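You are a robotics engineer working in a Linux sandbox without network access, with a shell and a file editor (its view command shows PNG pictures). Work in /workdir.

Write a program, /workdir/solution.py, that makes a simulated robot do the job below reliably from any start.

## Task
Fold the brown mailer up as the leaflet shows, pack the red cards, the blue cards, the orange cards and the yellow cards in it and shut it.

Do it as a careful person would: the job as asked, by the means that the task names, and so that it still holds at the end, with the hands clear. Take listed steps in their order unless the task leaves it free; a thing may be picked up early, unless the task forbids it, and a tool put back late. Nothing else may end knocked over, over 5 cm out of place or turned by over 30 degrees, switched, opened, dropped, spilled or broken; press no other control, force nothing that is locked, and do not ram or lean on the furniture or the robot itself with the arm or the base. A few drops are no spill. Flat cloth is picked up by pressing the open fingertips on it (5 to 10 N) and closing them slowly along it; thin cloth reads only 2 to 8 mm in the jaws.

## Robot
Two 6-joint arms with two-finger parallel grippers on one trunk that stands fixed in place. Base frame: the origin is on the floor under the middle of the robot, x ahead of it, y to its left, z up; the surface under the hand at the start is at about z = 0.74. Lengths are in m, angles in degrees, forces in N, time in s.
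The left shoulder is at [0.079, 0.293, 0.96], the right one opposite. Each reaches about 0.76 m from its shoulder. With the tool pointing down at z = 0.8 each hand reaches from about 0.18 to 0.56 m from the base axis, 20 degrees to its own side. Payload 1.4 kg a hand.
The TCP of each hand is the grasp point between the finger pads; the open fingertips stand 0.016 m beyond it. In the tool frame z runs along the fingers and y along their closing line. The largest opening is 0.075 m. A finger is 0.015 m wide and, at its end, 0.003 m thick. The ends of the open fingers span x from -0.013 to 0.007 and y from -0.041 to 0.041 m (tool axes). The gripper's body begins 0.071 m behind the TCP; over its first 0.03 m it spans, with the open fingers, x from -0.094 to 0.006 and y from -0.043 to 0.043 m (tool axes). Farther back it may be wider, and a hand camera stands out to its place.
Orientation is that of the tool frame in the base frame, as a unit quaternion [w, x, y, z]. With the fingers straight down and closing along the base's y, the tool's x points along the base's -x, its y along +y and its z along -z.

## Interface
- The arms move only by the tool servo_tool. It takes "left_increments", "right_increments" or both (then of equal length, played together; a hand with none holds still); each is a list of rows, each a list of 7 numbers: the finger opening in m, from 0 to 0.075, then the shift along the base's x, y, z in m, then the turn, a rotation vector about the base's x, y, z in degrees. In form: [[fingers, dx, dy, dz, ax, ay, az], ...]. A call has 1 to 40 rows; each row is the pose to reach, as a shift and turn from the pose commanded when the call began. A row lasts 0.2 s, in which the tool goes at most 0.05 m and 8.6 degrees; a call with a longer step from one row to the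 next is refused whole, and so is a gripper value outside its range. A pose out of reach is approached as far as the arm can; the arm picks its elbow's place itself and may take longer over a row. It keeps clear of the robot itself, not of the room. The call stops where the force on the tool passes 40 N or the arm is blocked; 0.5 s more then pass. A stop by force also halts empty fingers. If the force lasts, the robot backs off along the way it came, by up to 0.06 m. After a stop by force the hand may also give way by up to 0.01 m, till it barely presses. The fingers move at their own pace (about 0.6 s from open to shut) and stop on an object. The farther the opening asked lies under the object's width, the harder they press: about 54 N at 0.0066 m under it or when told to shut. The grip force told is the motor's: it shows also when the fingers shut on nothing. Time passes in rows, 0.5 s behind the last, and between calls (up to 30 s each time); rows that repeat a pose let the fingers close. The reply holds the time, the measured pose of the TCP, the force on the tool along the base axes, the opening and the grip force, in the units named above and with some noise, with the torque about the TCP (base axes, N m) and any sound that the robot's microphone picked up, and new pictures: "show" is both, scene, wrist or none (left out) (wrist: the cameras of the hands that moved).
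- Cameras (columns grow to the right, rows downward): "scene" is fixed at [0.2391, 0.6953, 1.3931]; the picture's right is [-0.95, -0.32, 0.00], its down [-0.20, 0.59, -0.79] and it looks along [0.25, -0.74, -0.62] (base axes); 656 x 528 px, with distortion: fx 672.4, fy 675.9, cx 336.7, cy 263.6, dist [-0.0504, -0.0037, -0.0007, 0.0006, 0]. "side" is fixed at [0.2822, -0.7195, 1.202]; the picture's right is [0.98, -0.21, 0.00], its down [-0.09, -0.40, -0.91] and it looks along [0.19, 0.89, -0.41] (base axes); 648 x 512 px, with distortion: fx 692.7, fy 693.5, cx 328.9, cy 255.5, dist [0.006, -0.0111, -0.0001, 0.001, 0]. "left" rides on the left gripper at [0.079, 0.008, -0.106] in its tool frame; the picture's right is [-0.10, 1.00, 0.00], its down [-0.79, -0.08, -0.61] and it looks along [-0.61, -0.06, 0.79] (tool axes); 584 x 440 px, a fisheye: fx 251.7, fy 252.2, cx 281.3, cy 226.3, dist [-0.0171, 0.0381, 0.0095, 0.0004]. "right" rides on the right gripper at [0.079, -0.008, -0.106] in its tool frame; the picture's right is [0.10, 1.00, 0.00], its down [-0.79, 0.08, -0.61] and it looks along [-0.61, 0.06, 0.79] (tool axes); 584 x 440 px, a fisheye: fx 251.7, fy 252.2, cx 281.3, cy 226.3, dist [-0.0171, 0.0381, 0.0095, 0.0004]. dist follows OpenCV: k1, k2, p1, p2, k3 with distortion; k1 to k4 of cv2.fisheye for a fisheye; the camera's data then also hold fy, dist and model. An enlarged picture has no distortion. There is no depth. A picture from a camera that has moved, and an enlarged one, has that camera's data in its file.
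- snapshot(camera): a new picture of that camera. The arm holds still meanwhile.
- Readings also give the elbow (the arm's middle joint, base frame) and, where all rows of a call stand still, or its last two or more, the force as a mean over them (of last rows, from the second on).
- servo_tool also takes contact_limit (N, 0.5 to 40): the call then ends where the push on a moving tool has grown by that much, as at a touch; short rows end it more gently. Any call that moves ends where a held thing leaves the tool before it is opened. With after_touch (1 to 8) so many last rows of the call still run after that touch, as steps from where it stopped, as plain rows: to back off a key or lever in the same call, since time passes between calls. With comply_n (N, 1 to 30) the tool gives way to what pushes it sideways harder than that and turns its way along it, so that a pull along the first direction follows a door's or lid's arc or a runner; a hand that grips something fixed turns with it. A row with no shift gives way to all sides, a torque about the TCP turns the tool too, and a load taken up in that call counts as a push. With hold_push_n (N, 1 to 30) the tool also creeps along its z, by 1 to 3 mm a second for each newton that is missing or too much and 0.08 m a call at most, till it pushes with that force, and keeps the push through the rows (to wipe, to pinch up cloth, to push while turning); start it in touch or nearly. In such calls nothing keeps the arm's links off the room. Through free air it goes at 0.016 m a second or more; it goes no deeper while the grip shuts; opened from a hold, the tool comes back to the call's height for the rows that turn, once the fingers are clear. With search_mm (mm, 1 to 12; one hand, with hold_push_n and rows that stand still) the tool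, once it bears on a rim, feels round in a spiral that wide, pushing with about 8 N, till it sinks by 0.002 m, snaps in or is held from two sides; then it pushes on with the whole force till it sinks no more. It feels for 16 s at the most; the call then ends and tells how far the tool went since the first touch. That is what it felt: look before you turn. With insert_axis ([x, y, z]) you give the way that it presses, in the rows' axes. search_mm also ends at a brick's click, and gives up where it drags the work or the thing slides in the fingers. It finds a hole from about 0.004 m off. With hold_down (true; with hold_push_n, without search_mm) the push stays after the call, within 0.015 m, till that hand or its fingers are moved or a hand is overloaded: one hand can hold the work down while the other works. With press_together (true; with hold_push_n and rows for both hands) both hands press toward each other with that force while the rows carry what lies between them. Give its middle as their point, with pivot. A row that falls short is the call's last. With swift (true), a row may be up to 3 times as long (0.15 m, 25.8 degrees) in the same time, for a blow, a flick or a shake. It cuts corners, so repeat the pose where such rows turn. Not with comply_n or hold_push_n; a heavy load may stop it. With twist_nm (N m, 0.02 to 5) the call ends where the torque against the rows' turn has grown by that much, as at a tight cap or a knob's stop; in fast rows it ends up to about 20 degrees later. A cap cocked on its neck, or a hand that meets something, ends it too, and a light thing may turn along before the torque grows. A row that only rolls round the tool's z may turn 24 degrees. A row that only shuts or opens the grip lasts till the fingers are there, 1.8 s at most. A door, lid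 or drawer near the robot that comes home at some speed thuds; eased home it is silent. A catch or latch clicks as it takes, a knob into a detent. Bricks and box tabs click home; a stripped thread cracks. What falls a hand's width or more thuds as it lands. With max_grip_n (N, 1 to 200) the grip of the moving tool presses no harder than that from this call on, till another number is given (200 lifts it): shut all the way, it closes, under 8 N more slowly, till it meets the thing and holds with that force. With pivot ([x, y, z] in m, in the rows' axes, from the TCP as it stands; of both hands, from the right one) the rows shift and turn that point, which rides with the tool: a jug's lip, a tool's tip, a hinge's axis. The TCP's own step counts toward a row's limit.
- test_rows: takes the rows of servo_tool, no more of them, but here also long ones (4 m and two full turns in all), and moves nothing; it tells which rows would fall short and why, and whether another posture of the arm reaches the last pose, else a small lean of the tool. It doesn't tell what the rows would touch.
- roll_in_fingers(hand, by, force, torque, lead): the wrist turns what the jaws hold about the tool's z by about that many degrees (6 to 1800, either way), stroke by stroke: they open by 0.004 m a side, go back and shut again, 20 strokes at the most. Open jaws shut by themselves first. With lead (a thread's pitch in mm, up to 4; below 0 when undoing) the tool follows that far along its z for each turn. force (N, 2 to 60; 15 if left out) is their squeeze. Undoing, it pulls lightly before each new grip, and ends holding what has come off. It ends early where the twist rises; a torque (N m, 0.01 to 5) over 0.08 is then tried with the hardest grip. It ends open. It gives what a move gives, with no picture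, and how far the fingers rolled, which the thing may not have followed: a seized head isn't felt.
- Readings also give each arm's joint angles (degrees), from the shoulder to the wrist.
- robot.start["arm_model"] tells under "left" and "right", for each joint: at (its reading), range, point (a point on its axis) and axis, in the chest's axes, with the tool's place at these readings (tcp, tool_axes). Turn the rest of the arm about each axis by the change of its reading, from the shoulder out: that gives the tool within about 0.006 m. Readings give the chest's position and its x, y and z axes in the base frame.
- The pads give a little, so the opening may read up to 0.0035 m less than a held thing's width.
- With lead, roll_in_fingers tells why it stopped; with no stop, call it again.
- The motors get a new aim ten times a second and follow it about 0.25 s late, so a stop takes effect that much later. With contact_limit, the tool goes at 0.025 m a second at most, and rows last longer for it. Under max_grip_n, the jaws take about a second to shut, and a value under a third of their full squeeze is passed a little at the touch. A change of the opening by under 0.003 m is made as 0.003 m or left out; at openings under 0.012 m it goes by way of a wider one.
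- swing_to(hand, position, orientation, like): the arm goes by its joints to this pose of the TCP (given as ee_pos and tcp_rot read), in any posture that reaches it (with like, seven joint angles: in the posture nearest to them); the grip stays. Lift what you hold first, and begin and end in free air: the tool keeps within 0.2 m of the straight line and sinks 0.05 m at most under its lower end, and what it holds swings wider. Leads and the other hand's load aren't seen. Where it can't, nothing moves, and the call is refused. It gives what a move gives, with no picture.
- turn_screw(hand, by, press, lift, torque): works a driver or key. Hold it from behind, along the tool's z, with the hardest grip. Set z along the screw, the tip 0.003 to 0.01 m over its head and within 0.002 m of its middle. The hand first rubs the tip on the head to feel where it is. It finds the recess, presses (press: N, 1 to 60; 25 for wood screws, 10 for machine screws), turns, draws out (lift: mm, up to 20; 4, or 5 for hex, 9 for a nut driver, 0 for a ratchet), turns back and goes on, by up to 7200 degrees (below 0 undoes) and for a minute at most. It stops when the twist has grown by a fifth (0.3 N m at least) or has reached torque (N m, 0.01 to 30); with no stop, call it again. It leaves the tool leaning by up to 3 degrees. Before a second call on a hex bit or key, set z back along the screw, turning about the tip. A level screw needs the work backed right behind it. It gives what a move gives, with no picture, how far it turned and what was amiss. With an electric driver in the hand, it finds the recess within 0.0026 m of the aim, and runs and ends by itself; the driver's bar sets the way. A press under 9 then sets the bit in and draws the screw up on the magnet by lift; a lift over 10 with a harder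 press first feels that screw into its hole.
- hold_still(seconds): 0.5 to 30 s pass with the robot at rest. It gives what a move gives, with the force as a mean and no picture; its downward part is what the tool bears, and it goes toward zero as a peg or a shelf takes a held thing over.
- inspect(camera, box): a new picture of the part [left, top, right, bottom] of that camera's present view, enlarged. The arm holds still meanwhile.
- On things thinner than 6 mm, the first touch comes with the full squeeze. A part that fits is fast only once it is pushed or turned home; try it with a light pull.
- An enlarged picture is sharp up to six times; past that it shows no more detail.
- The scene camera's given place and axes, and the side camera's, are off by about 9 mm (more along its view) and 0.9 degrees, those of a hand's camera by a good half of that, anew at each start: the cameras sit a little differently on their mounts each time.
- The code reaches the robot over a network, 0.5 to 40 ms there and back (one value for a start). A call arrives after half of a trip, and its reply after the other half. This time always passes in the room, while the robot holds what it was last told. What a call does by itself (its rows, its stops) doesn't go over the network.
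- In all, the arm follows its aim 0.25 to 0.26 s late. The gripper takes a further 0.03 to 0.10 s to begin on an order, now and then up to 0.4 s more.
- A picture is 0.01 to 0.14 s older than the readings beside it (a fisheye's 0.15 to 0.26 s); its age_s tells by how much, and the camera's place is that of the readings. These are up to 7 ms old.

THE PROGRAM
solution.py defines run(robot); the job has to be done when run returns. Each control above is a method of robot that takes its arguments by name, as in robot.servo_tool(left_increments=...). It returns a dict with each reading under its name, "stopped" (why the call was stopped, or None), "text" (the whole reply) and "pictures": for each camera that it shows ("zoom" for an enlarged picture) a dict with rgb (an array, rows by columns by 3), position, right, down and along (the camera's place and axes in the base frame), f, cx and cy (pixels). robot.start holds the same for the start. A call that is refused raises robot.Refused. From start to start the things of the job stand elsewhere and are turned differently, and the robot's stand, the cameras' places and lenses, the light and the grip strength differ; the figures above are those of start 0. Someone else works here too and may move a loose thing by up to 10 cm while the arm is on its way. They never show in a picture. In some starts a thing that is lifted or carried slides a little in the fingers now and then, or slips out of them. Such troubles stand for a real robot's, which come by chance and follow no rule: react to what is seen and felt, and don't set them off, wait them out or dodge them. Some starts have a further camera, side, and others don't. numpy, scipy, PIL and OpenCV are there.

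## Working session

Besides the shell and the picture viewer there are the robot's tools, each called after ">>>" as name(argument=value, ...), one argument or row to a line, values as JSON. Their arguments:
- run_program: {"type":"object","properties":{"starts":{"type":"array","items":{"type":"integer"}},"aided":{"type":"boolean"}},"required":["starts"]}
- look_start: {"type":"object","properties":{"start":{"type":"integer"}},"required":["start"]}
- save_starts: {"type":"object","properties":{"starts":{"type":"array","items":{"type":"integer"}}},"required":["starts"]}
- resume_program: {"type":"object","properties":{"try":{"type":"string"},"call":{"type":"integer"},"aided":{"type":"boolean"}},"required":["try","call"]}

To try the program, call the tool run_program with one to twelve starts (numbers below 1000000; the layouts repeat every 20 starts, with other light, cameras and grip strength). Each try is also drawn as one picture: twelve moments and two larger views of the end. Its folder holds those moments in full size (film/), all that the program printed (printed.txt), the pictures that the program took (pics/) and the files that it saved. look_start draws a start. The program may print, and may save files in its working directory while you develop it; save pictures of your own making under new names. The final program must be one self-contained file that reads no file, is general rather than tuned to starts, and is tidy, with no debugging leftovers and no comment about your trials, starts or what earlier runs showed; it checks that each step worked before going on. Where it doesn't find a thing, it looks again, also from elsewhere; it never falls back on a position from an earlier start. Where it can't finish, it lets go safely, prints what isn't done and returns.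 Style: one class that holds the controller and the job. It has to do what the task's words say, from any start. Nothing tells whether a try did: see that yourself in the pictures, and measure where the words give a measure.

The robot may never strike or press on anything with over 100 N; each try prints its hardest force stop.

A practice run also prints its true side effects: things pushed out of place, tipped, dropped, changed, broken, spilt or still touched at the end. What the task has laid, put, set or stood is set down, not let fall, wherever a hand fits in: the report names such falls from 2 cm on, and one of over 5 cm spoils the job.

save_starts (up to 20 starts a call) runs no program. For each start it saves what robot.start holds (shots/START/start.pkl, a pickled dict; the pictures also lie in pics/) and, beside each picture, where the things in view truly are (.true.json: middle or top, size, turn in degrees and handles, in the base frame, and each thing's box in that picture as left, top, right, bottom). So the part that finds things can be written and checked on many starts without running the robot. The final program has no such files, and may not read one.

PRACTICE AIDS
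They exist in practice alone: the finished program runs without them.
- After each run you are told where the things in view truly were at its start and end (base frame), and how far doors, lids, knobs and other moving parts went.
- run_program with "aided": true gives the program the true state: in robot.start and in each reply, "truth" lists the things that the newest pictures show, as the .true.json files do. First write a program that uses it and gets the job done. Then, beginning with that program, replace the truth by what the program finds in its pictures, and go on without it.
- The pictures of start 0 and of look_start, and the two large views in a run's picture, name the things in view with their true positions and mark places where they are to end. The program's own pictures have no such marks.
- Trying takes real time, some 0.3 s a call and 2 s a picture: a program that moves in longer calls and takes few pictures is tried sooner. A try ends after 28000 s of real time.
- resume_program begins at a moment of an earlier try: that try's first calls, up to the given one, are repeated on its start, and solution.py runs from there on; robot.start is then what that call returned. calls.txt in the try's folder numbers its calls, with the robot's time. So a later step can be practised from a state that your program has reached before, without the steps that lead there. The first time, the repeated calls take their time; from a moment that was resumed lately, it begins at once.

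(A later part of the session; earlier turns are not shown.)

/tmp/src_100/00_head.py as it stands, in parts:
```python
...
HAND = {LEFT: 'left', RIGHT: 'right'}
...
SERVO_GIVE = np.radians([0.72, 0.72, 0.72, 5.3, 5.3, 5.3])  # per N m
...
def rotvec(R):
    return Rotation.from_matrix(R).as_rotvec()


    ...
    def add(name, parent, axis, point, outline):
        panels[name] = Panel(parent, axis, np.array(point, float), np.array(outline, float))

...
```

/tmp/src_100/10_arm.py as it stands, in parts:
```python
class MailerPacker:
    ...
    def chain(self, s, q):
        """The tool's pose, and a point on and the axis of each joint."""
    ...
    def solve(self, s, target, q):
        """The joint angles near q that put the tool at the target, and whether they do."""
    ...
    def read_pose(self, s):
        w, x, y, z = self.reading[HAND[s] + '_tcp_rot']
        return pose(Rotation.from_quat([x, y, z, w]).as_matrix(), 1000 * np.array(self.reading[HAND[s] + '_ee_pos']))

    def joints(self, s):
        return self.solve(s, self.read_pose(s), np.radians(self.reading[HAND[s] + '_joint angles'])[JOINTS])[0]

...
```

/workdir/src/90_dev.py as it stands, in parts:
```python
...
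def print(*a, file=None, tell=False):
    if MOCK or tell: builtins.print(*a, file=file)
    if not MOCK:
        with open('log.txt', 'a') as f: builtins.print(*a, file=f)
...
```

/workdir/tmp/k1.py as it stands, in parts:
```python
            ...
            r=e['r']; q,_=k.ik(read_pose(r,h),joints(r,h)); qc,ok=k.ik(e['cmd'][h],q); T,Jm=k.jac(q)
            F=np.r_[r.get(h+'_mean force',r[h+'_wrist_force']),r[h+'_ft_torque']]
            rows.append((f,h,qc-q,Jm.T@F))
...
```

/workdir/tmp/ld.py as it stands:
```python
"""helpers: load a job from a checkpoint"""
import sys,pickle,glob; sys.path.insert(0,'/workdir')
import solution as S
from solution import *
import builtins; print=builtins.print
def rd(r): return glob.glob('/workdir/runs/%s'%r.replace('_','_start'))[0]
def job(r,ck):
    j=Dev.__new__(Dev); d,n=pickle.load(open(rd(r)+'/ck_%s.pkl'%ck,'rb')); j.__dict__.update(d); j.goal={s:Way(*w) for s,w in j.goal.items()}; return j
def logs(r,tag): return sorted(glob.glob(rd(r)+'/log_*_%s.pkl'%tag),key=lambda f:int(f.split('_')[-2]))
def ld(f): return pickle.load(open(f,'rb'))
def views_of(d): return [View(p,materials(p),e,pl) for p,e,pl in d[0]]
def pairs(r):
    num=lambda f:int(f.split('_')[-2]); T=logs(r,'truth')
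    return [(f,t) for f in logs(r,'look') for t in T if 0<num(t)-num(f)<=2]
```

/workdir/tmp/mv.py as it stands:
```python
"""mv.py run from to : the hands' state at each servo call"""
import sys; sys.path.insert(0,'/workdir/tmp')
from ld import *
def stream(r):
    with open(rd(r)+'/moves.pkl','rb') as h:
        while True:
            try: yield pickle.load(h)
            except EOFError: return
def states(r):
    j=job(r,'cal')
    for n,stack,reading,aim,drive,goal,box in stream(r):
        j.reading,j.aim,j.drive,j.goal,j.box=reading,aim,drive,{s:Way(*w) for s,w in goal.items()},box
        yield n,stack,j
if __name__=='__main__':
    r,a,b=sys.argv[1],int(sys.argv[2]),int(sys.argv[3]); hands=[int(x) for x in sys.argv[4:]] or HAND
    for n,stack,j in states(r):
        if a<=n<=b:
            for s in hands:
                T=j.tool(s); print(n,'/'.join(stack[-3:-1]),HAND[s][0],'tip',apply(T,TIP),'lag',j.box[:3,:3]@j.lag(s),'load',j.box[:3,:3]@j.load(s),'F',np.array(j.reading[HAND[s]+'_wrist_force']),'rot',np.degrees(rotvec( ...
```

```bash
cd /workdir && grep -n "checkpoint wing" runs/100_start77/log.txt; awk '/checkpoint wing/,/checkpoint lid/' runs/100_start77/log.txt | cut -c1-250; python3 tmp/mv.py 100_77 160 172 | cut -c1-175
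```

```text
16:== checkpoint wing call 133
== checkpoint wing call 133
#139 t213 lifted: wL 88 off [ 1.4 -0.4] -0.3 tilt 3
#142 t215 under:  off [ 1.4 -0.4] -0.3 tilt 3
#145 t216 freed:  off [ 2.  -0.5] -0.1 tilt 3
#151 t222 held: flap 27 off [ 3.2 -1. ] 0.0 tilt 0
  B flap 24/0.2(-1,-1) 30/1.2(-3,-2) 32/2.9(-5,-2) 35/4.8(-7,-2) 38/6.8(-7,-2) 43/8.6(-7,-2) 51/10.0(-9,-2) 66/10.3(-11,-2) 77/11.8(-14,-5) 87/13.4(-18,-8) 95/15.0(-19,-10)
#166 t234 pressed: flap 68 off [-1.3  8.9] -2.9 tilt 0
NOTE 168 ['stopped in row 5 (right hand): the held thing left the tool; the commanded pose is now the measured one']
FORCE 169 [35.  4.] ['attempt', 'crease_flap', 'set_crease']
#177 look 0.73 at [281.  90.] 0 err [ 0.2 -0.2] 0.1 flap 38 {flap}
press 30.6
#183 t294 held: flap 33 off [ 2.8 -1.1] 0.8 tilt 0
  B flap 39/0.0(-1,-14) 40/0.0(-1,-14) 40/0.0(-1,-14) 40/0.0(-2,-14) 41/0.0(-2,-14) 41/0.0(-2,-14) 41/0.0(-2,-14) 41/0.0(-2,-14) 41/0.0(-2,-14) 41/0.0(-2,-14) 41/0.0(-2,-14) 41/0.0(-2,-14) 41/0.0(-2,-14) 41/0.0(-2,-14) 41/0.0(-2,-14) 41/0.0(-2,-14) 4
#217 t317 pressed: flap 18 off [ 2.9 -1.4] 1.0 tilt 0
#227 look 0.74 at [285.  88.] 1 err [ 0.5 -0.3] -0.0 flap 28 {flap}
press 29.2
#233 t371 held: flap 26 off [ 3.  -3.8] 0.8 tilt 0
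  B flap 51/0.0(3,4) 71/0.0(-2,3) 90/0.0(2,4) 107/0.0(3,5) 118/0.0(4,4)
#242 t377 pressed: flap 28 off [ 3.  -4.2] 0.9 tilt 0
#252 look 0.74 at [290.  83.] 1 err [ 0.3 -0.1] 0.1 flap 28 {flap}
NOTE 253 ['stopped in row 10 (left hand): the force on the tool passed its limit at 40 N (the readings are from after the stop); the commanded pose is now the measured one']
STOPS 253 servo_tool ['stops so far: 1, the hardest at 40 N'] stopped in row 10 (left hand): the force on the tool passed its limit at 40 N (the readings are from after the stop); the commanded pose is now the measured one
STOPPED stopped in row 10 (left hand): the force on the tool passed its limit at 40 N (the readings are from after the stop); the commanded pose is now the measured one
opening 0.0
opening 0.0
#261 look 0.77 at [289.  82.] 2 err [ 0.1 -0.1] 0.1 wL 92 flap 28 {flap wL}
#273 look 0.76 at [280.  80.] 0 err [-0.1 -0.4] 0.1  {}
#279 t456 held: wL 88 off [-0.   0.4] 0.1 tilt 0
  B flap 35/0.9(1,-1) 44/1.6(-1,-1) 52/2.4(-3,-2) 60/3.3(-5,-2) 69/4.3(-8,-3) 79/5.3(-10,-4) 94/5.9(-13,-5) 112/6.1(-16,-6) 125/6.2(-13,-6)
#292 t465 pressed: flap 122 off [-0.   0.4] 0.1 tilt 0
#302 look 0.75 at [280.  80.] 0 err [-0.  -0.5] 0.1 flap 70 {flap}
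settle 3.8 2.7
settle 2.7 3.2
settle 3.2 1.6
pinch 59.5 55.6 25.1
#318 look 0.75 at [281.  78.] 0 err [-0.1 -0.4] 0.1 wR 11 {wR}
  B wR 18/1.2(0,-2) 22/2.6(1,-2) 29/4.0(2,-2) 68/3.9(6,3) 90/2.9(4,-3) 101/3.1(4,-3) 112/2.8(4,-3) 123/2.8(3,-2) 132/2.9(2,-0) 139/2.3(2,0) 143/2.3(2,0) 147/2.3(2,1) 151/2.0(3,1) 155/2.3(3,1)
#341 t555 pressed: wL 88 wR 161 off [0.  0.3] -0.2 tilt 0
#351 look 0.75 at [282.  78.] 0 err [-0.5 -0.5] 0.1 wR 96 {wR}
== checkpoint lid call 351
160 bend/bend l tip [488.4  80.6 742.5] lag [ 0.4 -4.4  3. ] load [  5.4  -2.7 -24.7] F [-5.4  3.2 22.5] rot [1.  0.2 1. ] q [ 21.  42. 112.  -9.  79.  35.] op 0.0
160 bend/bend r tip [561.3  45.5 773.1] lag [6.1 2.3 8.7] load [-8.5  4.1  4.3] F [12.5 -4.6 -5.7] rot [-0.6  0.1  1. ] q [20. 69. 67.  1. 48. 47.] op 40.3
161 bend/bend l tip [488.7  81.  742.9] lag [ 0.1 -4.8  2.6] load [  6.3  -2.7 -25. ] F [-6.9  2.6 23.6] rot [0.9 0.2 0.9] q [ 21.  42. 112.  -9.  78.  35.] op 0.0
161 bend/bend r tip [556.8  44.1 773.7] lag [ 1.9  4.8 14.2] load [-11.3   2.6   3.7] F [18.  -1.1 -2. ] rot [-0.9 -1.5  0.9] q [21. 67. 69.  2. 51. 45.] op 41.6
162 bend/bend l tip [487.3  80.8 743.3] lag [ 1.5 -4.6  2.2] load [  8.1  -3.1 -25.9] F [-7.   2.9 23.1] rot [0.7 0.5 0.9] q [ 21.  42. 112.  -9.  78.  35.] op 0.0
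162 bend/bend r tip [550.3  41.5 773. ] lag [ 1.3  8.1 17.5] load [-13.2   3.1   2.5] F [17.  -3.9 -3.3] rot [-1.6 -1.4  0.8] q [22. 65. 71.  4. 53. 43.] op 42.0
163 bend/bend l tip [486.6  81.3 743.3] lag [ 2.2 -5.   2.2] load [  9.5  -3.1 -26.3] F [-8.3  2.4 24.2] rot [0.8 0.8 1. ] q [ 21.  42. 112.  -9.  78.  35.] op 0.0
163 bend/bend r tip [546.1  40.2 772.8] lag [-0.1  9.9 18.9] load [-15.2   2.8   1.1] F [16.1 -4.4 -2.1] rot [-1.8 -1.7  1. ] q [22. 64. 73.  5. 55. 42.] op 42.0
164 crease_flap/set_crease l tip [481.8  82.4 739.6] lag [ 6.9 -6.2  5.9] load [  4.4  -1.8 -25.9] F [-5.6  2.9 25.5] rot [1.1 1.7 0.6] q [ 21.  42. 112.  -8.  78.  35.] op 0.
164 crease_flap/set_crease r tip [548.3  39.6 773.2] lag [-2.3 10.5 18.5] load [-12.1   2.    1.7] F [11.9 -3.3 -2. ] rot [-1.8 -1.7  0.4] q [22. 64. 72.  5. 55. 42.] op 42.0
167 attempt/crease_flap l tip [481.4  82.6 739.3] lag [ 7.3 -6.4  6.2] load [  4.5  -1.8 -26. ] F [-6.3  2.5 26.9] rot [1.2 1.7 0.6] q [ 21.  42. 112.  -8.  78.  35.] op 0.0
167 attempt/crease_flap r tip [548.1  39.6 773.1] lag [-2.1 10.5 18.6] load [-12.    2.1   1.7] F [12.5 -3.5 -2.1] rot [-1.8 -1.6  0.5] q [22. 64. 72.  5. 55. 42.] op 41.6
168 crease_flap/set_crease l tip [486.1  74.6 747.5] lag [ 2.7  1.6 -2. ] load [  0.   -0.1 -26.9] F [-1.3  0.6  3.5] rot [-1.5 -0.   0. ] q [ 21.  42. 113. -11.  76.  36.] op
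168 crease_flap/set_crease r tip [562.3  32.1 770.3] lag [ 13.7 -35.9  52.2] load [-10.3 -17.9  18.3] F [ 0.  -0.1 -0.5] rot [-12.4  -2.1  -3.7] q [21. 64. 72.  4. 58. 44.] op
169 crease_flap/set_crease l tip [475.   81.8 733.9] lag [13.8 -5.6 11.5] load [ -1.    0.4 -24.4] F [-4.7  4.2 34.7] rot [1.4 3.7 0.2] q [ 21.  43. 111.  -6.  77.  35.] op 0.
169 crease_flap/set_crease r tip [570.8  -0.6 824.3] lag [ 5.2 -3.3 -1.9] load [ 1.  -0.2 -0.6] F [ 4.   0.8 -1.9] rot [1.1 0.6 1.1] q [14. 63. 70.  4. 40. 46.] op 38.8
170 crease_flap/lift_off l tip [480.3  80.4 747.8] lag [ 8.5 -4.2  9.7] load [ 0.3 -0.1  1.8] F [ 1.5 -0.4 -1.3] rot [1.5 2.3 0.4] q [ 21.  41. 111.  -5.  78.  35.] op 0.0
170 crease_flap/lift_off r tip [570.9  -0.6 824. ] lag [ 5.1 -3.3 -1.6] load [ 1.  -0.2 -0.5] F [ 2.6  0.2 -0.1] rot [1.1 0.6 1.1] q [14. 63. 70.  4. 40. 46.] op 38.8
171 crease_flap/lift_off l tip [459.  227.1 806.2] lag [10.5 -8.  14.3] load [-0.  -0.9  3.6] F [ 1.3 -0.8 -1.4] rot [2.6 2.5 0.5] q [  0.  25. 120.   8.  68.  16.] op 0.0
171 crease_flap/lift_off r tip [570.8  -0.5 824. ] lag [ 5.2 -3.4 -1.6] load [ 1.  -0.3 -0.5] F [ 1.   0.5 -0.9] rot [1.1 0.6 1.1] q [14. 63. 70.  4. 40. 46.] op 38.8
172 look/park l tip [271.5 242.5 878.3] lag [ 8.5 -7.5 11.7] load [-2.3 -0.5  9.3] F [ 0.3 -0.1  0.6] rot [ 2.9 -1.1  1.2] q [ 11. -21. 143.  40.  76. -36.] op 74.9
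172 look/park r tip [276.2 -90.6 893.2] lag [ 3.8 -4.4 -3.2] load [ 1.6 -0.1 -2.8] F [ 0.7 -0.5 -0.2] rot [-0.1  1.6  0.3] q [ 41.  -4. 126.  39.  86.  -7.] op 74.9
```

```bash
cd /workdir && cat > tmp/sync.py <<'E'
import sys,glob; sys.path.insert(0,'/workdir/tmp')
from mv import *
for d in sorted(glob.glob('/workdir/runs/100_start*')+glob.glob('/workdir/runs/098_start*')):
    r=d.split('/')[-1].replace('start','')
    try: S=list(stream(r))
    except FileNotFoundError: continue
    pend=None; est={s:np.zeros(6) for s in HAND}; settled=set()
    for n,stack,j in states(r):
        if j.reading['stopped']:
            pend=(pend or '')+' %d:%s'%(n,stack[-2] if stack[-1]=='move' else stack[-3:])
            for s in HAND:
                q=j.joints(s); T,P,A=j.chain(s,q)
                F=np.array(j.reading[HAND[s]+'_wrist_force']); M=np.array(j.reading[HAND[s]+'_ft_torque'])
                tq=-(np.cross(A,T[:3,3]-P)@F/1000+A@M)
                T2=j.chain(s,q+SERVO_GIVE*tq)[0]
                est[s]+=np.r_[T2[:3,3]-T[:3,3],np.degrees(rotvec(T2[:3,:3]@T[:3,:3].T))]
        elif pend and 'settle' in stack: settled.add(n)
        elif pend and 'park' in stack:
            print(r,pend,'park',n,'settles',len(settled))
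            for s in HAND:
                T=j.read_pose(s); q=j.joints(s); A=j.chain(s,j.solve(s,j.aim[s],q)[0]-j.drive[s][1])[0]
                print('    ',HAND[s][0],'found',np.r_[T[:3,3]-A[:3,3],np.degrees(rotvec(T[:3,:3]@A[:3,:3].T))],'est',est[s])
            pend=None; est={s:np.zeros(6) for s in HAND}; settled=set()
E
python3 tmp/sync.py | cut -c1-170
```

```text
098_42  555:latch_side park 569 settles 0
     l found [-0.   0.8 -1.   0.1 -0.1  0.2] est [-4.3 -1.2 -1.3 -0.   0.7 -0.4]
     r found [-0.  -0.5 -0.4  0.  -0.  -0.1] est [ 3.3 -0.3 -0.6 -0.4 -1.  -0. ]
098_42  701:set_down park 708 settles 3
     l found [ 0.2  0.1 -0.9  0.  -0.1 -0.1] est [ 0.2  1.8  0.6  0.3 -0.1  0.2]
     r found [ 0.1 -0.5 -0.2 -0.1  0.  -0.3] est [-16.2  -2.1  -3.6  -0.4   3.5  -0.4]
098_48  595:latch_side 596:latch_side park 610 settles 0
     l found [ 0.5  1.3 -1.3 -0.1 -0.3  0.4] est [ 3.6  2.1  1.6 -0.1 -0.4  0.5]
     r found [-0.7 -0.4 -1.8 -0.3  0.1 -0.3] est [ 2.  10.6  1.6  2.8 -0.3 -0.6]
098_50  621:latch_side park 635 settles 0
     l found [ 0.   0.6 -1.6  0.2 -0.1 -0. ] est [ 2.2 -1.6  2.6 -0.5 -0.9 -0.3]
     r found [ 0.1 -0.1 -1.   0.1 -0.1 -0.4] est [-4.1 -8.4 -5.3 -2.2  0.8  0.2]
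098_51  588:latch_side park 602 settles 0
     l found [ 0.1  0.  -1.9 -0.   0.1  0.2] est [  2.4 -13.6   2.3  -3.2  -0.6  -0.2]
     r found [ 0.   0.5 -0.7  0.1  0.1 -0.2] est [ 3.3 -1.4 -0.2 -0.4 -0.3 -0.8]
098_51  635:latch_side 636:latch_side park 644 settles 0
     l found [ 0.8  0.9 -0.3  0.  -0.2  0. ] est [-8.2  1.4 -7.2  1.   2.3  0.2]
     r found [-0.6  0.5  0.6  0.  -0.3  0.2] est [ 5.2 -2.4  2.9 -0.2 -0.8 -0.5]
098_52  540:latch_side park 572 settles 0
     l found [-0.3 -1.7 -2.5 -0.3  1.   0.3] est [-4.5  7.9 -3.5  1.5  1.2  0.2]
     r found [-1.  -2.  -4.3 -0.3 -0.8 -1. ] est [ 1.9 -0.1  2.5  0.3  0.1 -0.3]
098_54  579:latch_side park 593 settles 0
     l found [ 0.6  0.7 -1.4 -0.3  0.   0.2] est [ 1.2 -0.4  1.8 -0.1 -0.3  0.1]
     r found [-0.5 -1.  -1.3 -0.3 -0.2 -0.3] est [ 0.   1.2 -0.5 -0.1 -0.2  0.1]
098_54  626:latch_side 627:latch_side 631:latch_side park 645 settles 0
     l found [ 0.6  0.8 -2.   0.4 -0.1  0. ] est [ 0.1  2.4 -1.4  0.3  0.6  0.5]
     r found [0.8 0.  0.8 0.1 0.1 0. ] est [-1.4 -6.3 -1.4 -1.4  0.3 -0.2]
098_54  738:drag park 741 settles 0
     l found [-0.1 -0.1 -0.9  0.2  0.  -0. ] est [-4.5  3.9 -3.4  0.9  1.2  0.3]
     r found [-3.6  1.  -2.  -0.   0.5 -0.3] est [-34.1  -4.9 -18.1  -1.2   8.2   0.1]
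098_55  553:latch_side park 567 settles 0
     l found [-0.1  0.7 -1.6 -0.1  0.2  0.2] est [ 6.   1.2  2.8  0.1 -1.2  0.6]
     r found [-0.5 -0.7 -0.7 -0.   0.1  0.1] est [ 5.2 -1.6  0.6 -0.2 -1.1 -0.6]
098_55  598:latch_side park 615 settles 0
     l found [ 1.4  1.4 -3.   0.4 -1.1  0.1] est [-3.  -2.4  1.7 -0.6  1.  -0.2]
     r found [-0.5  0.6 -1.3  0.1  0.1 -0.1] est [-3.2 -9.2 -4.8 -2.2  0.9  0.2]
098_57  596:latch_side park 604 settles 0
     l found [0.8 1.1 0.2 0.1 0.1 0.1] est [ 1.7  1.  -0.8  0.4 -0.4  0.1]
     r found [-0.3  2.6  0.5  0.2  0.3 -0. ] est [18.  45.4 24.6 11.4 -5.  -0.7]
098_59  603:latch_side park 617 settles 0
     l found [-0.7 -0.2 -2.   0.   0.2  0.2] est [ 2.6  0.8  1.   0.1 -0.5  0.3]
     r found [ 0.  -1.9 -0.6 -0.1 -0.2 -0.2] est [ 1.5  0.4  5.1  0.8 -0.3  0.2]
098_61  582:latch_side park 596 settles 0
     l found [-0.5  0.4 -1.3  0.   0.3 -0.1] est [-1.5 -2.9 -2.5 -0.5  0.1 -0.3]
     r found [-0.6 -0.7 -1.1  0.   0.1 -0.1] est [ 3.7 -5.9 -6.7 -1.9 -0.6 -1.1]
100_49  636:latch_side park 650 settles 0
     l found [ 0.1 -1.4 -1.6 -0.2  0.2  0.2] est [ 1.6  0.5  1.7  0.1 -0.3  0.1]
     r found [ 1.2 -1.  -0.3  0.  -0.3 -0. ] est [ 1.5 -3.4 -3.7 -1.  -0.2 -0.5]
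100_49  686:latch_side park 700 settles 0
     l found [-0.3  0.3 -0.9 -0.   0.1  0.2] est [ 3.   1.2 -1.7  0.7 -0.8  0.4]
     r found [ 0.  -0.4 -0.6  0.1  0.   0.1] est [-0.5  6.1 -5.1  1.2 -0.   0.3]
100_49  980:follow park 1010 settles 0
     l found [-4.4  5.2 -8.2  1.8 -0.7  0.4] est [-10.4   1.9  -4.2   1.    2.4  -0.3]
     r found [ 0.4 -3.2 -3.6 -0.7  0.3  0.1] est [ 7.   4.5  3.8  1.1 -1.5  0. ]
100_53  617:latch_side park 631 settles 0
     l found [ 0.2  1.4 -0.3  0.2 -0.2  0.3] est [ 1.3  1.6 -2.4  0.6 -0.2  0.3]
     r found [-0.2 -0.6 -1.8 -0.1 -0.  -0.3] est [-4.7 -7.6 -4.  -1.9  1.1  0.3]
100_60  650:latch_side park 664 settles 0
     l found [ 0.4  0.3 -3.3  0.2  0.2  0. ] est [-6.4  3.4 -5.2  0.9  1.3 -0.3]
     r found [ 0.  -0.3 -1.  -0.1 -0.1  0. ] est [-0.2  1.9  0.9  0.2 -0.2  0.3]
100_60  697:latch_side park 711 settles 0
     l found [ 0.7  0.8 -0.9  0.  -0.2  0.1] est [ 2.2 -0.4  0.6  0.  -0.7 -0.1]
     r found [ 0.2  0.8 -0.1  0.1 -0.1 -0.2] est [-15.  -50.8 -10.9 -11.8   4.1   0.4]
100_67  579:latch_side 580:latch_side 581:latch_side park 595 settles 0
     l found [-1.  -0.9 -1.8  0.1  0.1 -0. ] est [-61.3 135.9 -44.9  31.7  15.8  -2. ]
     r found [-0.6 -0.6 -0.7 -0.1 -0.2 -0.2] est [ 0.3 -2.8  0.5 -0.2  0.3 -0.4]
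100_67  625:latch_side 629:latch_side park 643 settles 0
     l found [ 0.7  1.2 -2.5  0.1 -0.3  0.2] est [  3.5   7.1 -10.8   2.7  -0.    1.8]
     r found [ 0.6  0.  -0.8  0.1 -0.1  0. ] est [ -8.6  -8.  -14.3  -1.6   2.2   0.1]
100_72  535:latch_side park 549 settles 0
     l found [-1.   0.1 -2.6 -0.1  0.2 -0. ] est [-8.7 19.2 -1.9  4.5  1.9 -0.2]
     r found [-0.2 -1.4 -1.3 -0.2  0.1 -0.4] est [-5.7  1.7  0.8  0.5  0.8  1. ]
100_72  582:latch_side park 596 settles 0
     l found [-0.1 -0.  -1.  -0.1  0.1  0.2] est [ 2.6  1.2  0.3  0.3 -0.7  0.1]
     r found [-0.3  0.4  0.2  0.2 -0.1  0. ] est [ 5.1  6.8  5.7  2.  -1.  -0.4]
100_77  168:set_crease park 172 settles 0
     l found [ -8.9   6.9 -11.8   2.9  -1.1   1.1] est [ -7.    7.  -12.4   2.    1.7   0.6]
     r found [-3.5  4.1  3.6 -0.1  1.6  0.3] est [-0.2  1.9  3.3  0.6  0.1  0.2]
100_77  253:slide park 256 settles 0
     l found [-0.2  1.6 -1.2 -0.1  0.2  0.2] est [-19.5   7.6  -1.4   1.5   4.    0.8]
     r found [ 1.6  1.6  1.6  0.  -0.5 -0.2] est [ 5.6  7.3  4.2  1.5 -1.3  0.1]
100_77  645:latch_side park 659 settles 0
     l found [-1.1 -0.1 -2.2  0.3  0.5  0.2] est [-3.5  5.1 -2.7  1.3  0.7 -0.2]
     r found [-0.1 -0.4 -1.  -0.1 -0.1  0. ] est [ 0.   1.2  1.2  0.3 -0.2  0.2]
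100_78  197:bend 199:set_crease park 202 settles 0
     l found [ -4.3   8.1 -13.3   2.7  -1.4   1.2] est [-25.4  19.1 -25.9   5.    5.7  -0.2]
     r found [-7.3  1.   0.8 -0.7  2.  -1.2] est [-8.7  3.4 -0.4  1.3  2.5  0.6]
100_78  733:latch_side park 747 settles 0
     l found [ 0.8  0.6 -0.9  0.1 -0.   0.2] est [-4.   4.6 -2.8  1.3  0.8 -0.3]
     r found [ 0.1 -2.  -0.6 -0.1  0.  -0.4] est [ 2.9 -3.9 -2.3 -0.9 -0.3 -0.7]
100_97  567:slide park 570 settles 0
     l found [ 0.9  0.  -0.4  0.1 -0.1  0.2] est [ 7.3 -1.9  1.9 -0.4 -1.6 -0.3]
     r found [ 0.7 -0.8 -0.3  0.2  0.5 -0.1] est [-11.2  -7.1  -2.   -1.6   2.6  -0.5]
```

```bash
cd /workdir && awk '/checkpoint lid/,0' runs/100_start97/log.txt | cut -c1-230 | head -70
```

```text
== checkpoint lid call 240
#255 look 0.81 at [337.  80.] 5 err [-0.4 -0.2] 0.2  {}
#270 look 0.80 at [357.  79.] 2 err [ 0.1 -0.2] 0.3  {}
wing grip 2.2
#278 t430 z: back 138 beL -6 beR -6 lid -124 off [-0.4  0.1] 0.1 tilt 0
#292 look 0.72 at [384.  81.] -0 err [ 0.3 -0.1] 0.2 back 74 lid -69 beL -1(-5) beR -1(-2) {back lid beL beR}
pinch 63.5 54.2 29.0
#308 look 0.73 at [385.  81.] -0 err [ 0.3 -0.1] 0.2 front 11 {front}
settle 3.1 1.6
pinch 62.9 53.0 29.8
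#324 look 0.73 at [386.  81.] -0 err [-0.4 -0. ] 0.2 front 22 {front}
  B front 28/0.7(4,1) 39/1.8(2,0) 54/2.6(2,1) 60/3.1(1,1) 70/3.5(1,1) 79/3.8(2,1) 84/5.3(2,1) 96/5.6(0,0) 109/5.5(0,-0) 122/5.1(1,-1) 132/5.6(2,-1) 136/8.4(3,-1) 139/11.7(2,-1) 143/14.9(2,-3)
#347 t549 pressed: feL -19 feR -19 front 143 off [ 0.3 -0.1] -0.2 tilt 0
#357 look 0.58 at [386.  81.] -0 err [-0.4  0.3] 0.3 front 85 feR -8(+26) feL -8(+28) {front feR feL}
settle 3.4 2.0
settle 2.0 2.7
settle 2.7 1.1
pinch 65.7 57.3 36.2
#373 look 0.60 at [386.  82.] -0 err [-0.3 -0.2] 0.3 feR -8(+27) feL -8(+27) iL 12(-0) {iL}
settle 3.3 1.6
settle 2.4 0.2
pinch 63.2 57.0 35.5
#389 look 0.62 at [386.  83.] -0 err [0.2 0.3] 0.1 feR -8(+25) feL -8(+26) iR 13(-1) {iR}
== checkpoint walls call 389
  B feL 30/0.9(-2,-2) 51/1.5(-5,2) 73/0.4(-5,1) 88/0.0(-2,0) 103/0.0(-1,0) 117/0.3(-2,-1) 132/0.0(-1,-1) 140/0.1(-1,1) 150/0.0(-0,-1) 156/0.0(-0,-0)
#407 t658 pressed: front 79 off [-0.3 -0.5] -0.2 tilt 0
#417 look 0.60 at [386.  83.] -0 err [0.3 0.6] 0.1 lid -70 front 85 feR -8(+25) feL -8(+104) {feL front lid}
  B beL 12/0.4(-3,-0) 24/0.5(-1,0) 37/0.7(1,1) 49/1.0(2,1) 62/1.9(2,2) 81/1.8(3,4) 98/1.8(3,4) 111/1.6(2,2) 126/1.2(5,-1) 140/0.2(3,-2) 145/1.0(-0,-1) 153/0.2(3,-1) 157/0.5(-0,1)
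#438 t722 pressed: back 64 beL 148 off [-0.3 -0.6] -0.2 tilt 0
#448 look 0.61 at [386.  83.] -0 err [-0.3  0.4] 0.2 back 65 lid -70 beL 88(+3) feR -8(+25) feL -8(+105) {beL back lid}
  B feR 32/0.0(-1,2) 47/0.0(-1,1) 64/0.0(-0,1) 79/0.0(-1,1) 95/0.0(-2,-1) 110/0.0(-1,-2) 124/0.0(-2,-2) 136/0.0(-1,-2) 143/0.0(-1,-3) 149/0.0(-0,-1) 155/0.0(1,-0)
#467 t784 pressed:  off [ 0.5 -0.4] -0.2 tilt 0
#477 look 0.62 at [386.  83.] -0 err [ 0.2 -0.1] 0.2 lid -70 front 85 feR -8(+100) feL -8(+106) {feR front lid}
  B beR 14/0.5(-7,1) 30/0.1(-3,1) 40/0.1(-3,1) 50/0.0(-2,1) 59/0.0(-2,1) 68/0.0(-1,2) 76/0.0(-2,2) 89/0.0(-1,3) 101/0.0(-2,1) 115/0.0(-2,1) 127/0.0(-2,-1) 136/0.3(-1,-1) 145/0.0(-1,-1) 149/0.0(-1,-2) 154/0.0(-1,-1) 158/0.0(-1,-1)
#501 t850 pressed: beR 155 off [-0.  0.] -0.2 tilt 0
#511 look 0.59 at [386.  83.] -0 err [0.3 0.1] 0.2 back 65 lid -70 beR 93(+3) feR -8(+103) feL -8(+106) {beR back lid}
== checkpoint ears call 511
settle 2.7 1.6
ear grip 2.2
#523 t939 front: back 92 beL 92 front 94 off [0.1 0.5] 0.0 tilt 0
#529 look 0.55 at [386.  83.] 0 err [-0.8  0.3] 0.2 front 85(-0) feR -8(+104) feL -8(+105) {front}
settle 3.6 3.2
settle 3.2 1.4
  B oR 9/0.9(-1,-4) 19/1.5(-2,-3) 29/2.3(-2,-2) 43/2.2(-0,-2) 59/1.7(2,-4) 70/1.8(-3,-5) 79/1.4(-3,-5) 87/1.6(-5,-6)
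[ 21.9 -95.8  83.2] [ 1.1  1.6 -1.7] [18.3 89.8 23.8] 2.2 []
   #543 risen: feR -8 beR 93 oR 5 tR 86 iR 46 [ 1. -0.] -0 tilt 0
[ 27.4 -81.   48.6] [  0.3   2.  -12.9] [18.3 89.7 23.7] 2.2 []
   #546 over: feR -8 beR 97 oR -0 tR 120 iR 55 [ 1. -0.] -0 tilt 0
[ 27.3 -81.   48.5] [  0.3   1.9 -12.8] [-17.1 -65.2  76.5] 42.2 []
   #549 above: front 80 back 92 feR -8 beR 97 oR 0 tR 121 iR 54 [ 1. -0.] -0 tilt 0
settle 3.1 0.6
[ 28.1 -79.1  50. ] [ 0.5  0.8 -4.1] [-27.3 -55.1   6.9] 27.3 []
   #553 down: front 80 back 92 feR -8 beR 99 oR 2 tR 124 iR 51 [ 1. -0.] -0 tilt 0
[ 31.9 -78.5  53.9] [ 0.   0.9 -3.6] [-15.8 -85.5   8.4] 0.0 []
   #557 press 3: front 80 back 78 feR -8 beR 98 oR 2 tR 124 iR 47 [ 1. -2.] 2 tilt 0
#566 look 0.57 at [377.  71.] 11 err [-0.4  0.9] -0.0 back 73 lid -70 beR 93 front 78 feR -8(+103) feL -8(+104) iR 30(+29) oR 3(+5) tR 76(-31) {front back oR tR iR feR beR lid}
NOTE 567 ['stopped in row 10 (right hand): the force on the tool passed its limit at 40 N (the readings are from after the stop); the commanded pose is now the measured one']
STOPS 567 servo_tool ['stops so far: 1, the hardest at 40 N'] stopped in row 10 (right hand): the force on the tool passed its limit at 40 N (the readings are from after the stop); the commanded pose is now the measured one
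STOPPED stopped in row 10 (right hand): the force on the tool passed its limit at 40 N (the readings are from after the stop); the commanded pose is now the measured one
opening 0.0
opening 9.9
#575 look 0.57 at [378.  69.] 12 err [0.3 1.3] 0.1 wL 92 flap 69 wR 95 back 72 lid -70 beL 88(+4) beR 93(+1) front 81 feR -8(+100) feL -8(+26) iL 12(-0) iR 30(+28) oR 3(+5) tR 76(-29) {front back lid flap beL feL iL wL beR feR oR 
#590 look 0.29 at [393.  45.] 15 err [1.8 2.3] 0.3 feR -8(+104) feL -8(+26) oR 3(+14) tR 130(-83) {}
#605 look 0.25 at [401.  74.] -0 err [2.1 0.6] 0.6 beL 80(+12) feR -8(+104) feL -8(+23) iR 38(+18) oR 3(+12) tR 140(-94) {}
ear grip 2.2
#615 t1099 front: back 86 beL 90 beR 95 front 92 off [ 1.5 -0.8] 1.5 tilt 0
#621 look 0.26 at [409.  77.] 1 err [6.1 3. ] 0.1 back 86(+6) front 85(-7) feR -8(+103) feL -8(+22) {front}
  B oR 12/2.0(1,-8) 37/0.3(2,4) 47/0.6(-0,1) 61/0.3(1,-1) 69/0.4(1,-0) 74/0.0(-1,2) 79/0.0(-1,1) 83/0.2(-2,3)
[  28.3 -102.9   42.8] [0.3 0.2 0.3] [15.1 88.4 25.7] 2.2 []
   #635 risen: feR -8 beR 98 oR -0 tR 142 iR 40 [-6. -3.] 0 tilt 0
```

```bash
cd /workdir && cat tmp/ld.py tmp/ov.py tmp/why.py; ls runs/100_start97/log_*look.pkl | tr '\n' ' '
```

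```text
"""helpers: load a job from a checkpoint"""
import sys,pickle,glob; sys.path.insert(0,'/workdir')
import solution as S
from solution import *
import builtins; print=builtins.print
def rd(r): return glob.glob('/workdir/runs/%s'%r.replace('_','_start'))[0]
def job(r,ck):
    j=Dev.__new__(Dev); d,n=pickle.load(open(rd(r)+'/ck_%s.pkl'%ck,'rb')); j.__dict__.update(d); j.goal={s:Way(*w) for s,w in j.goal.items()}; return j
def logs(r,tag): return sorted(glob.glob(rd(r)+'/log_*_%s.pkl'%tag),key=lambda f:int(f.split('_')[-2]))
def ld(f): return pickle.load(open(f,'rb'))
def views_of(d): return [View(p,materials(p),e,pl) for p,e,pl in d[0]]
def pairs(r):
    num=lambda f:int(f.split('_')[-2]); T=logs(r,'truth')
    return [(f,t) for f in logs(r,'look') for t in T if 0<num(t)-num(f)<=2]
"""ov.py run ck index... : overlay of the fit on logged looks"""
import sys; sys.path.insert(0,'/workdir/tmp')
from ld import *
r=sys.argv[1]; j=Dev.__new__(Dev); out=[]
L=logs(r,'look')
for k in map(int,sys.argv[2:]):
    f=L[k] if k<0 else min(L,key=lambda f:abs(int(f.split('_')[-2])-k))
    d=ld(f); vs=views_of(d); j.angles=d[2]; j.locked={k:90 for k in d[2] if d[2][k]==90 and k!='lid'}
    fit=j.match(vs,d[1],d[2],d[3]); print(f[-20:],'%.2f'%fit.score,(fit.box-d[1])[:2,3],['%.2f'%agreement([v],fit.box,fit.angles) for v in vs],{short(n):round(fit.angles[n]) for n in d[3]})
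    row=[]
    for v in vs:
        im=v.picture['rgb'].copy(); i,fl,at,n,e=edge_evidence(v,frames(fit.box,fit.angles),1)
        c=np.clip(np.int32(pixels(v,apply(fit.box,(20,0,30)))),(140,120),np.array(im.shape[1::-1])-(140,120))-(140,120)
        im=cv2.resize(im[c[1]:c[1]+240,c[0]:c[0]+280],None,fx=1.6,fy=1.6)
        for p,x in zip(at,e.max(1)): cv2.circle(im,tuple(np.int32((p-c+.5)*1.6)),1,(0,255,0) if x>.2 else (255,0,0) if x<-.4 else (0,0,255),-1)
        row.append(im)
    row+=[0*row[0]]*(3-len(row)); out.append(np.hstack(row))
cv2.imwrite('/workdir/tmp/m1.png',np.vstack(out)[...,::-1])
import sys; sys.path.insert(0,'/workdir/tmp')
from ld import *
def why(self,s,ways,obstacles):
    poses=[blend(a.pose,b.pose,t) for a,b in zip([self.goal[s]]+ways,ways) for t in (1/3,2/3,1)]
    fingers=finger_points(ways[-1].grip)[::3]; out=[]
    for i,T in enumerate(poses):
        F,B=apply(T,fingers),apply(T,BULK[:,:3])
        if (F[:,2]<on_map(obstacles[0],F)).any(): out.append(('F',i))
        d=B[:,2]-BULK[:,3]-on_map(obstacles[1],B)-5
        if (d<0).any(): out.append(('B%d'%d.argmin(),i,int(d.min()),B[d.argmin()].round().tolist()))
    q,(low,high)=self.joints(s),self.arm[s]['range'].T
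    for i,T in enumerate(poses):
        q,reached=self.solve(s,T,q); m=np.minimum(q-low,high-q)-JOINT_MARGIN
        if not reached or (m<0).any(): out.append(('j%d'%m.argmin(),i,int(np.degrees(m.min())),reached))
    return out[:3]
if __name__=='__main__':
  ims=[]
  for r in ('097_38','097_39'):
    j=job(r,'side2'); T=j.packs['red']; ob=j.obstacles('red'); print(r,T[:2,3],np.degrees(rotvec(T[:3,:3])[2]),j.box[:2,3]); s=1
    for tilt in (22,30,10):
        for held in (T,nudged(T,180*np.r_[0,0,0,W])): print(tilt,why(j,s,j.reach(s,held,tilt),ob))
    for tilt in DRAG_TILTS:
        R=lean(s,*tilt); on=Way(pose(R,apply(T,PACK[2]*W)-R@TIP),0,np.zeros(3)); print(tilt,why(j,s,j.route(s,j.shifted(on,10*W),150),ob))
    im=cv2.cvtColor(np.uint8(np.clip(ob[0]-TABLE,0,200)*1.2),cv2.COLOR_GRAY2BGR); im[j.table&(ob[0]==TABLE)]=(40,120,40); im[covered([T])]=(0,0,255); ims.append(cv2.resize(im[::-1,::-1],None,fx=2,fy=2,interpolation=0))
  cv2.imwrite('/workdir/tmp/m1.png',np.hstack(ims)); print(np.degrees(j.arm[1]['range']))
runs/100_start97/log_060_look.pkl runs/100_start97/log_074_look.pkl runs/100_start97/log_084_look.pkl runs/100_start97/log_099_look.pkl runs/100_start97/log_131_look.pkl runs/100_start97/log_146_look.pkl runs/100_start97/log_188_look.pkl runs/100_start97/log_205_look.pkl runs/100_start97/log_238_look.pkl runs/100_start97/log_253_look.pkl runs/100_start97/log_268_look.pkl runs/100_start97/log_290_look.pkl runs/100_start97/log_306_look.pkl runs/100_start97/log_322_look.pkl runs/100_start97/log_355_look.pkl runs/100_start97/log_371_look.pkl runs/100_start97/log_387_look.pkl runs/100_start97/log_415_look.pkl runs/100_start97/log_446_look.pkl runs/100_start97/log_475_look.pkl runs/100_start97/log_509_look.pkl runs/100_start97/log_527_look.pkl runs/100_start97/log_564_look.pkl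 runs/100_start97/log_573_look.pkl runs/100_start97/log_588_look.pkl runs/100_start97/log_603_look.pkl runs/100_start97/log_619_look.pkl runs/100_start97/log_644_look.pkl runs/100_start97/log_654_look.pkl runs/100_start97/log_670_look.pkl runs/100_start97/log_695_look.pkl runs/100_start97/log_711_look.pkl runs/100_start97/log_753_look.pkl runs/100_start97/log_784_look.pkl runs/100_start97/log_817_look.pkl runs/100_start97/log_851_look.pkl runs/100_start97/log_885_look.pkl runs/100_start97/log_930_look.pkl runs/100_start97/log_934_look.pkl 
```

```bash
cd /workdir && python3 tmp/ov.py 100_97 355 415 509
```

```text
t97/log_355_look.pkl 0.58 [-0.1  0.3] ['0.56', '0.43', '0.76'] {'front': 85, 'feR': 18, 'feL': 20}
t97/log_415_look.pkl 0.60 [0.1 0.1] ['0.55', '0.56', '0.71'] {'feL': 96, 'front': 85, 'lid': -70}
t97/log_509_look.pkl 0.59 [0.1 0.2] ['0.51', '0.60', '0.65'] {'beR': 96, 'back': 65, 'lid': -70}
```

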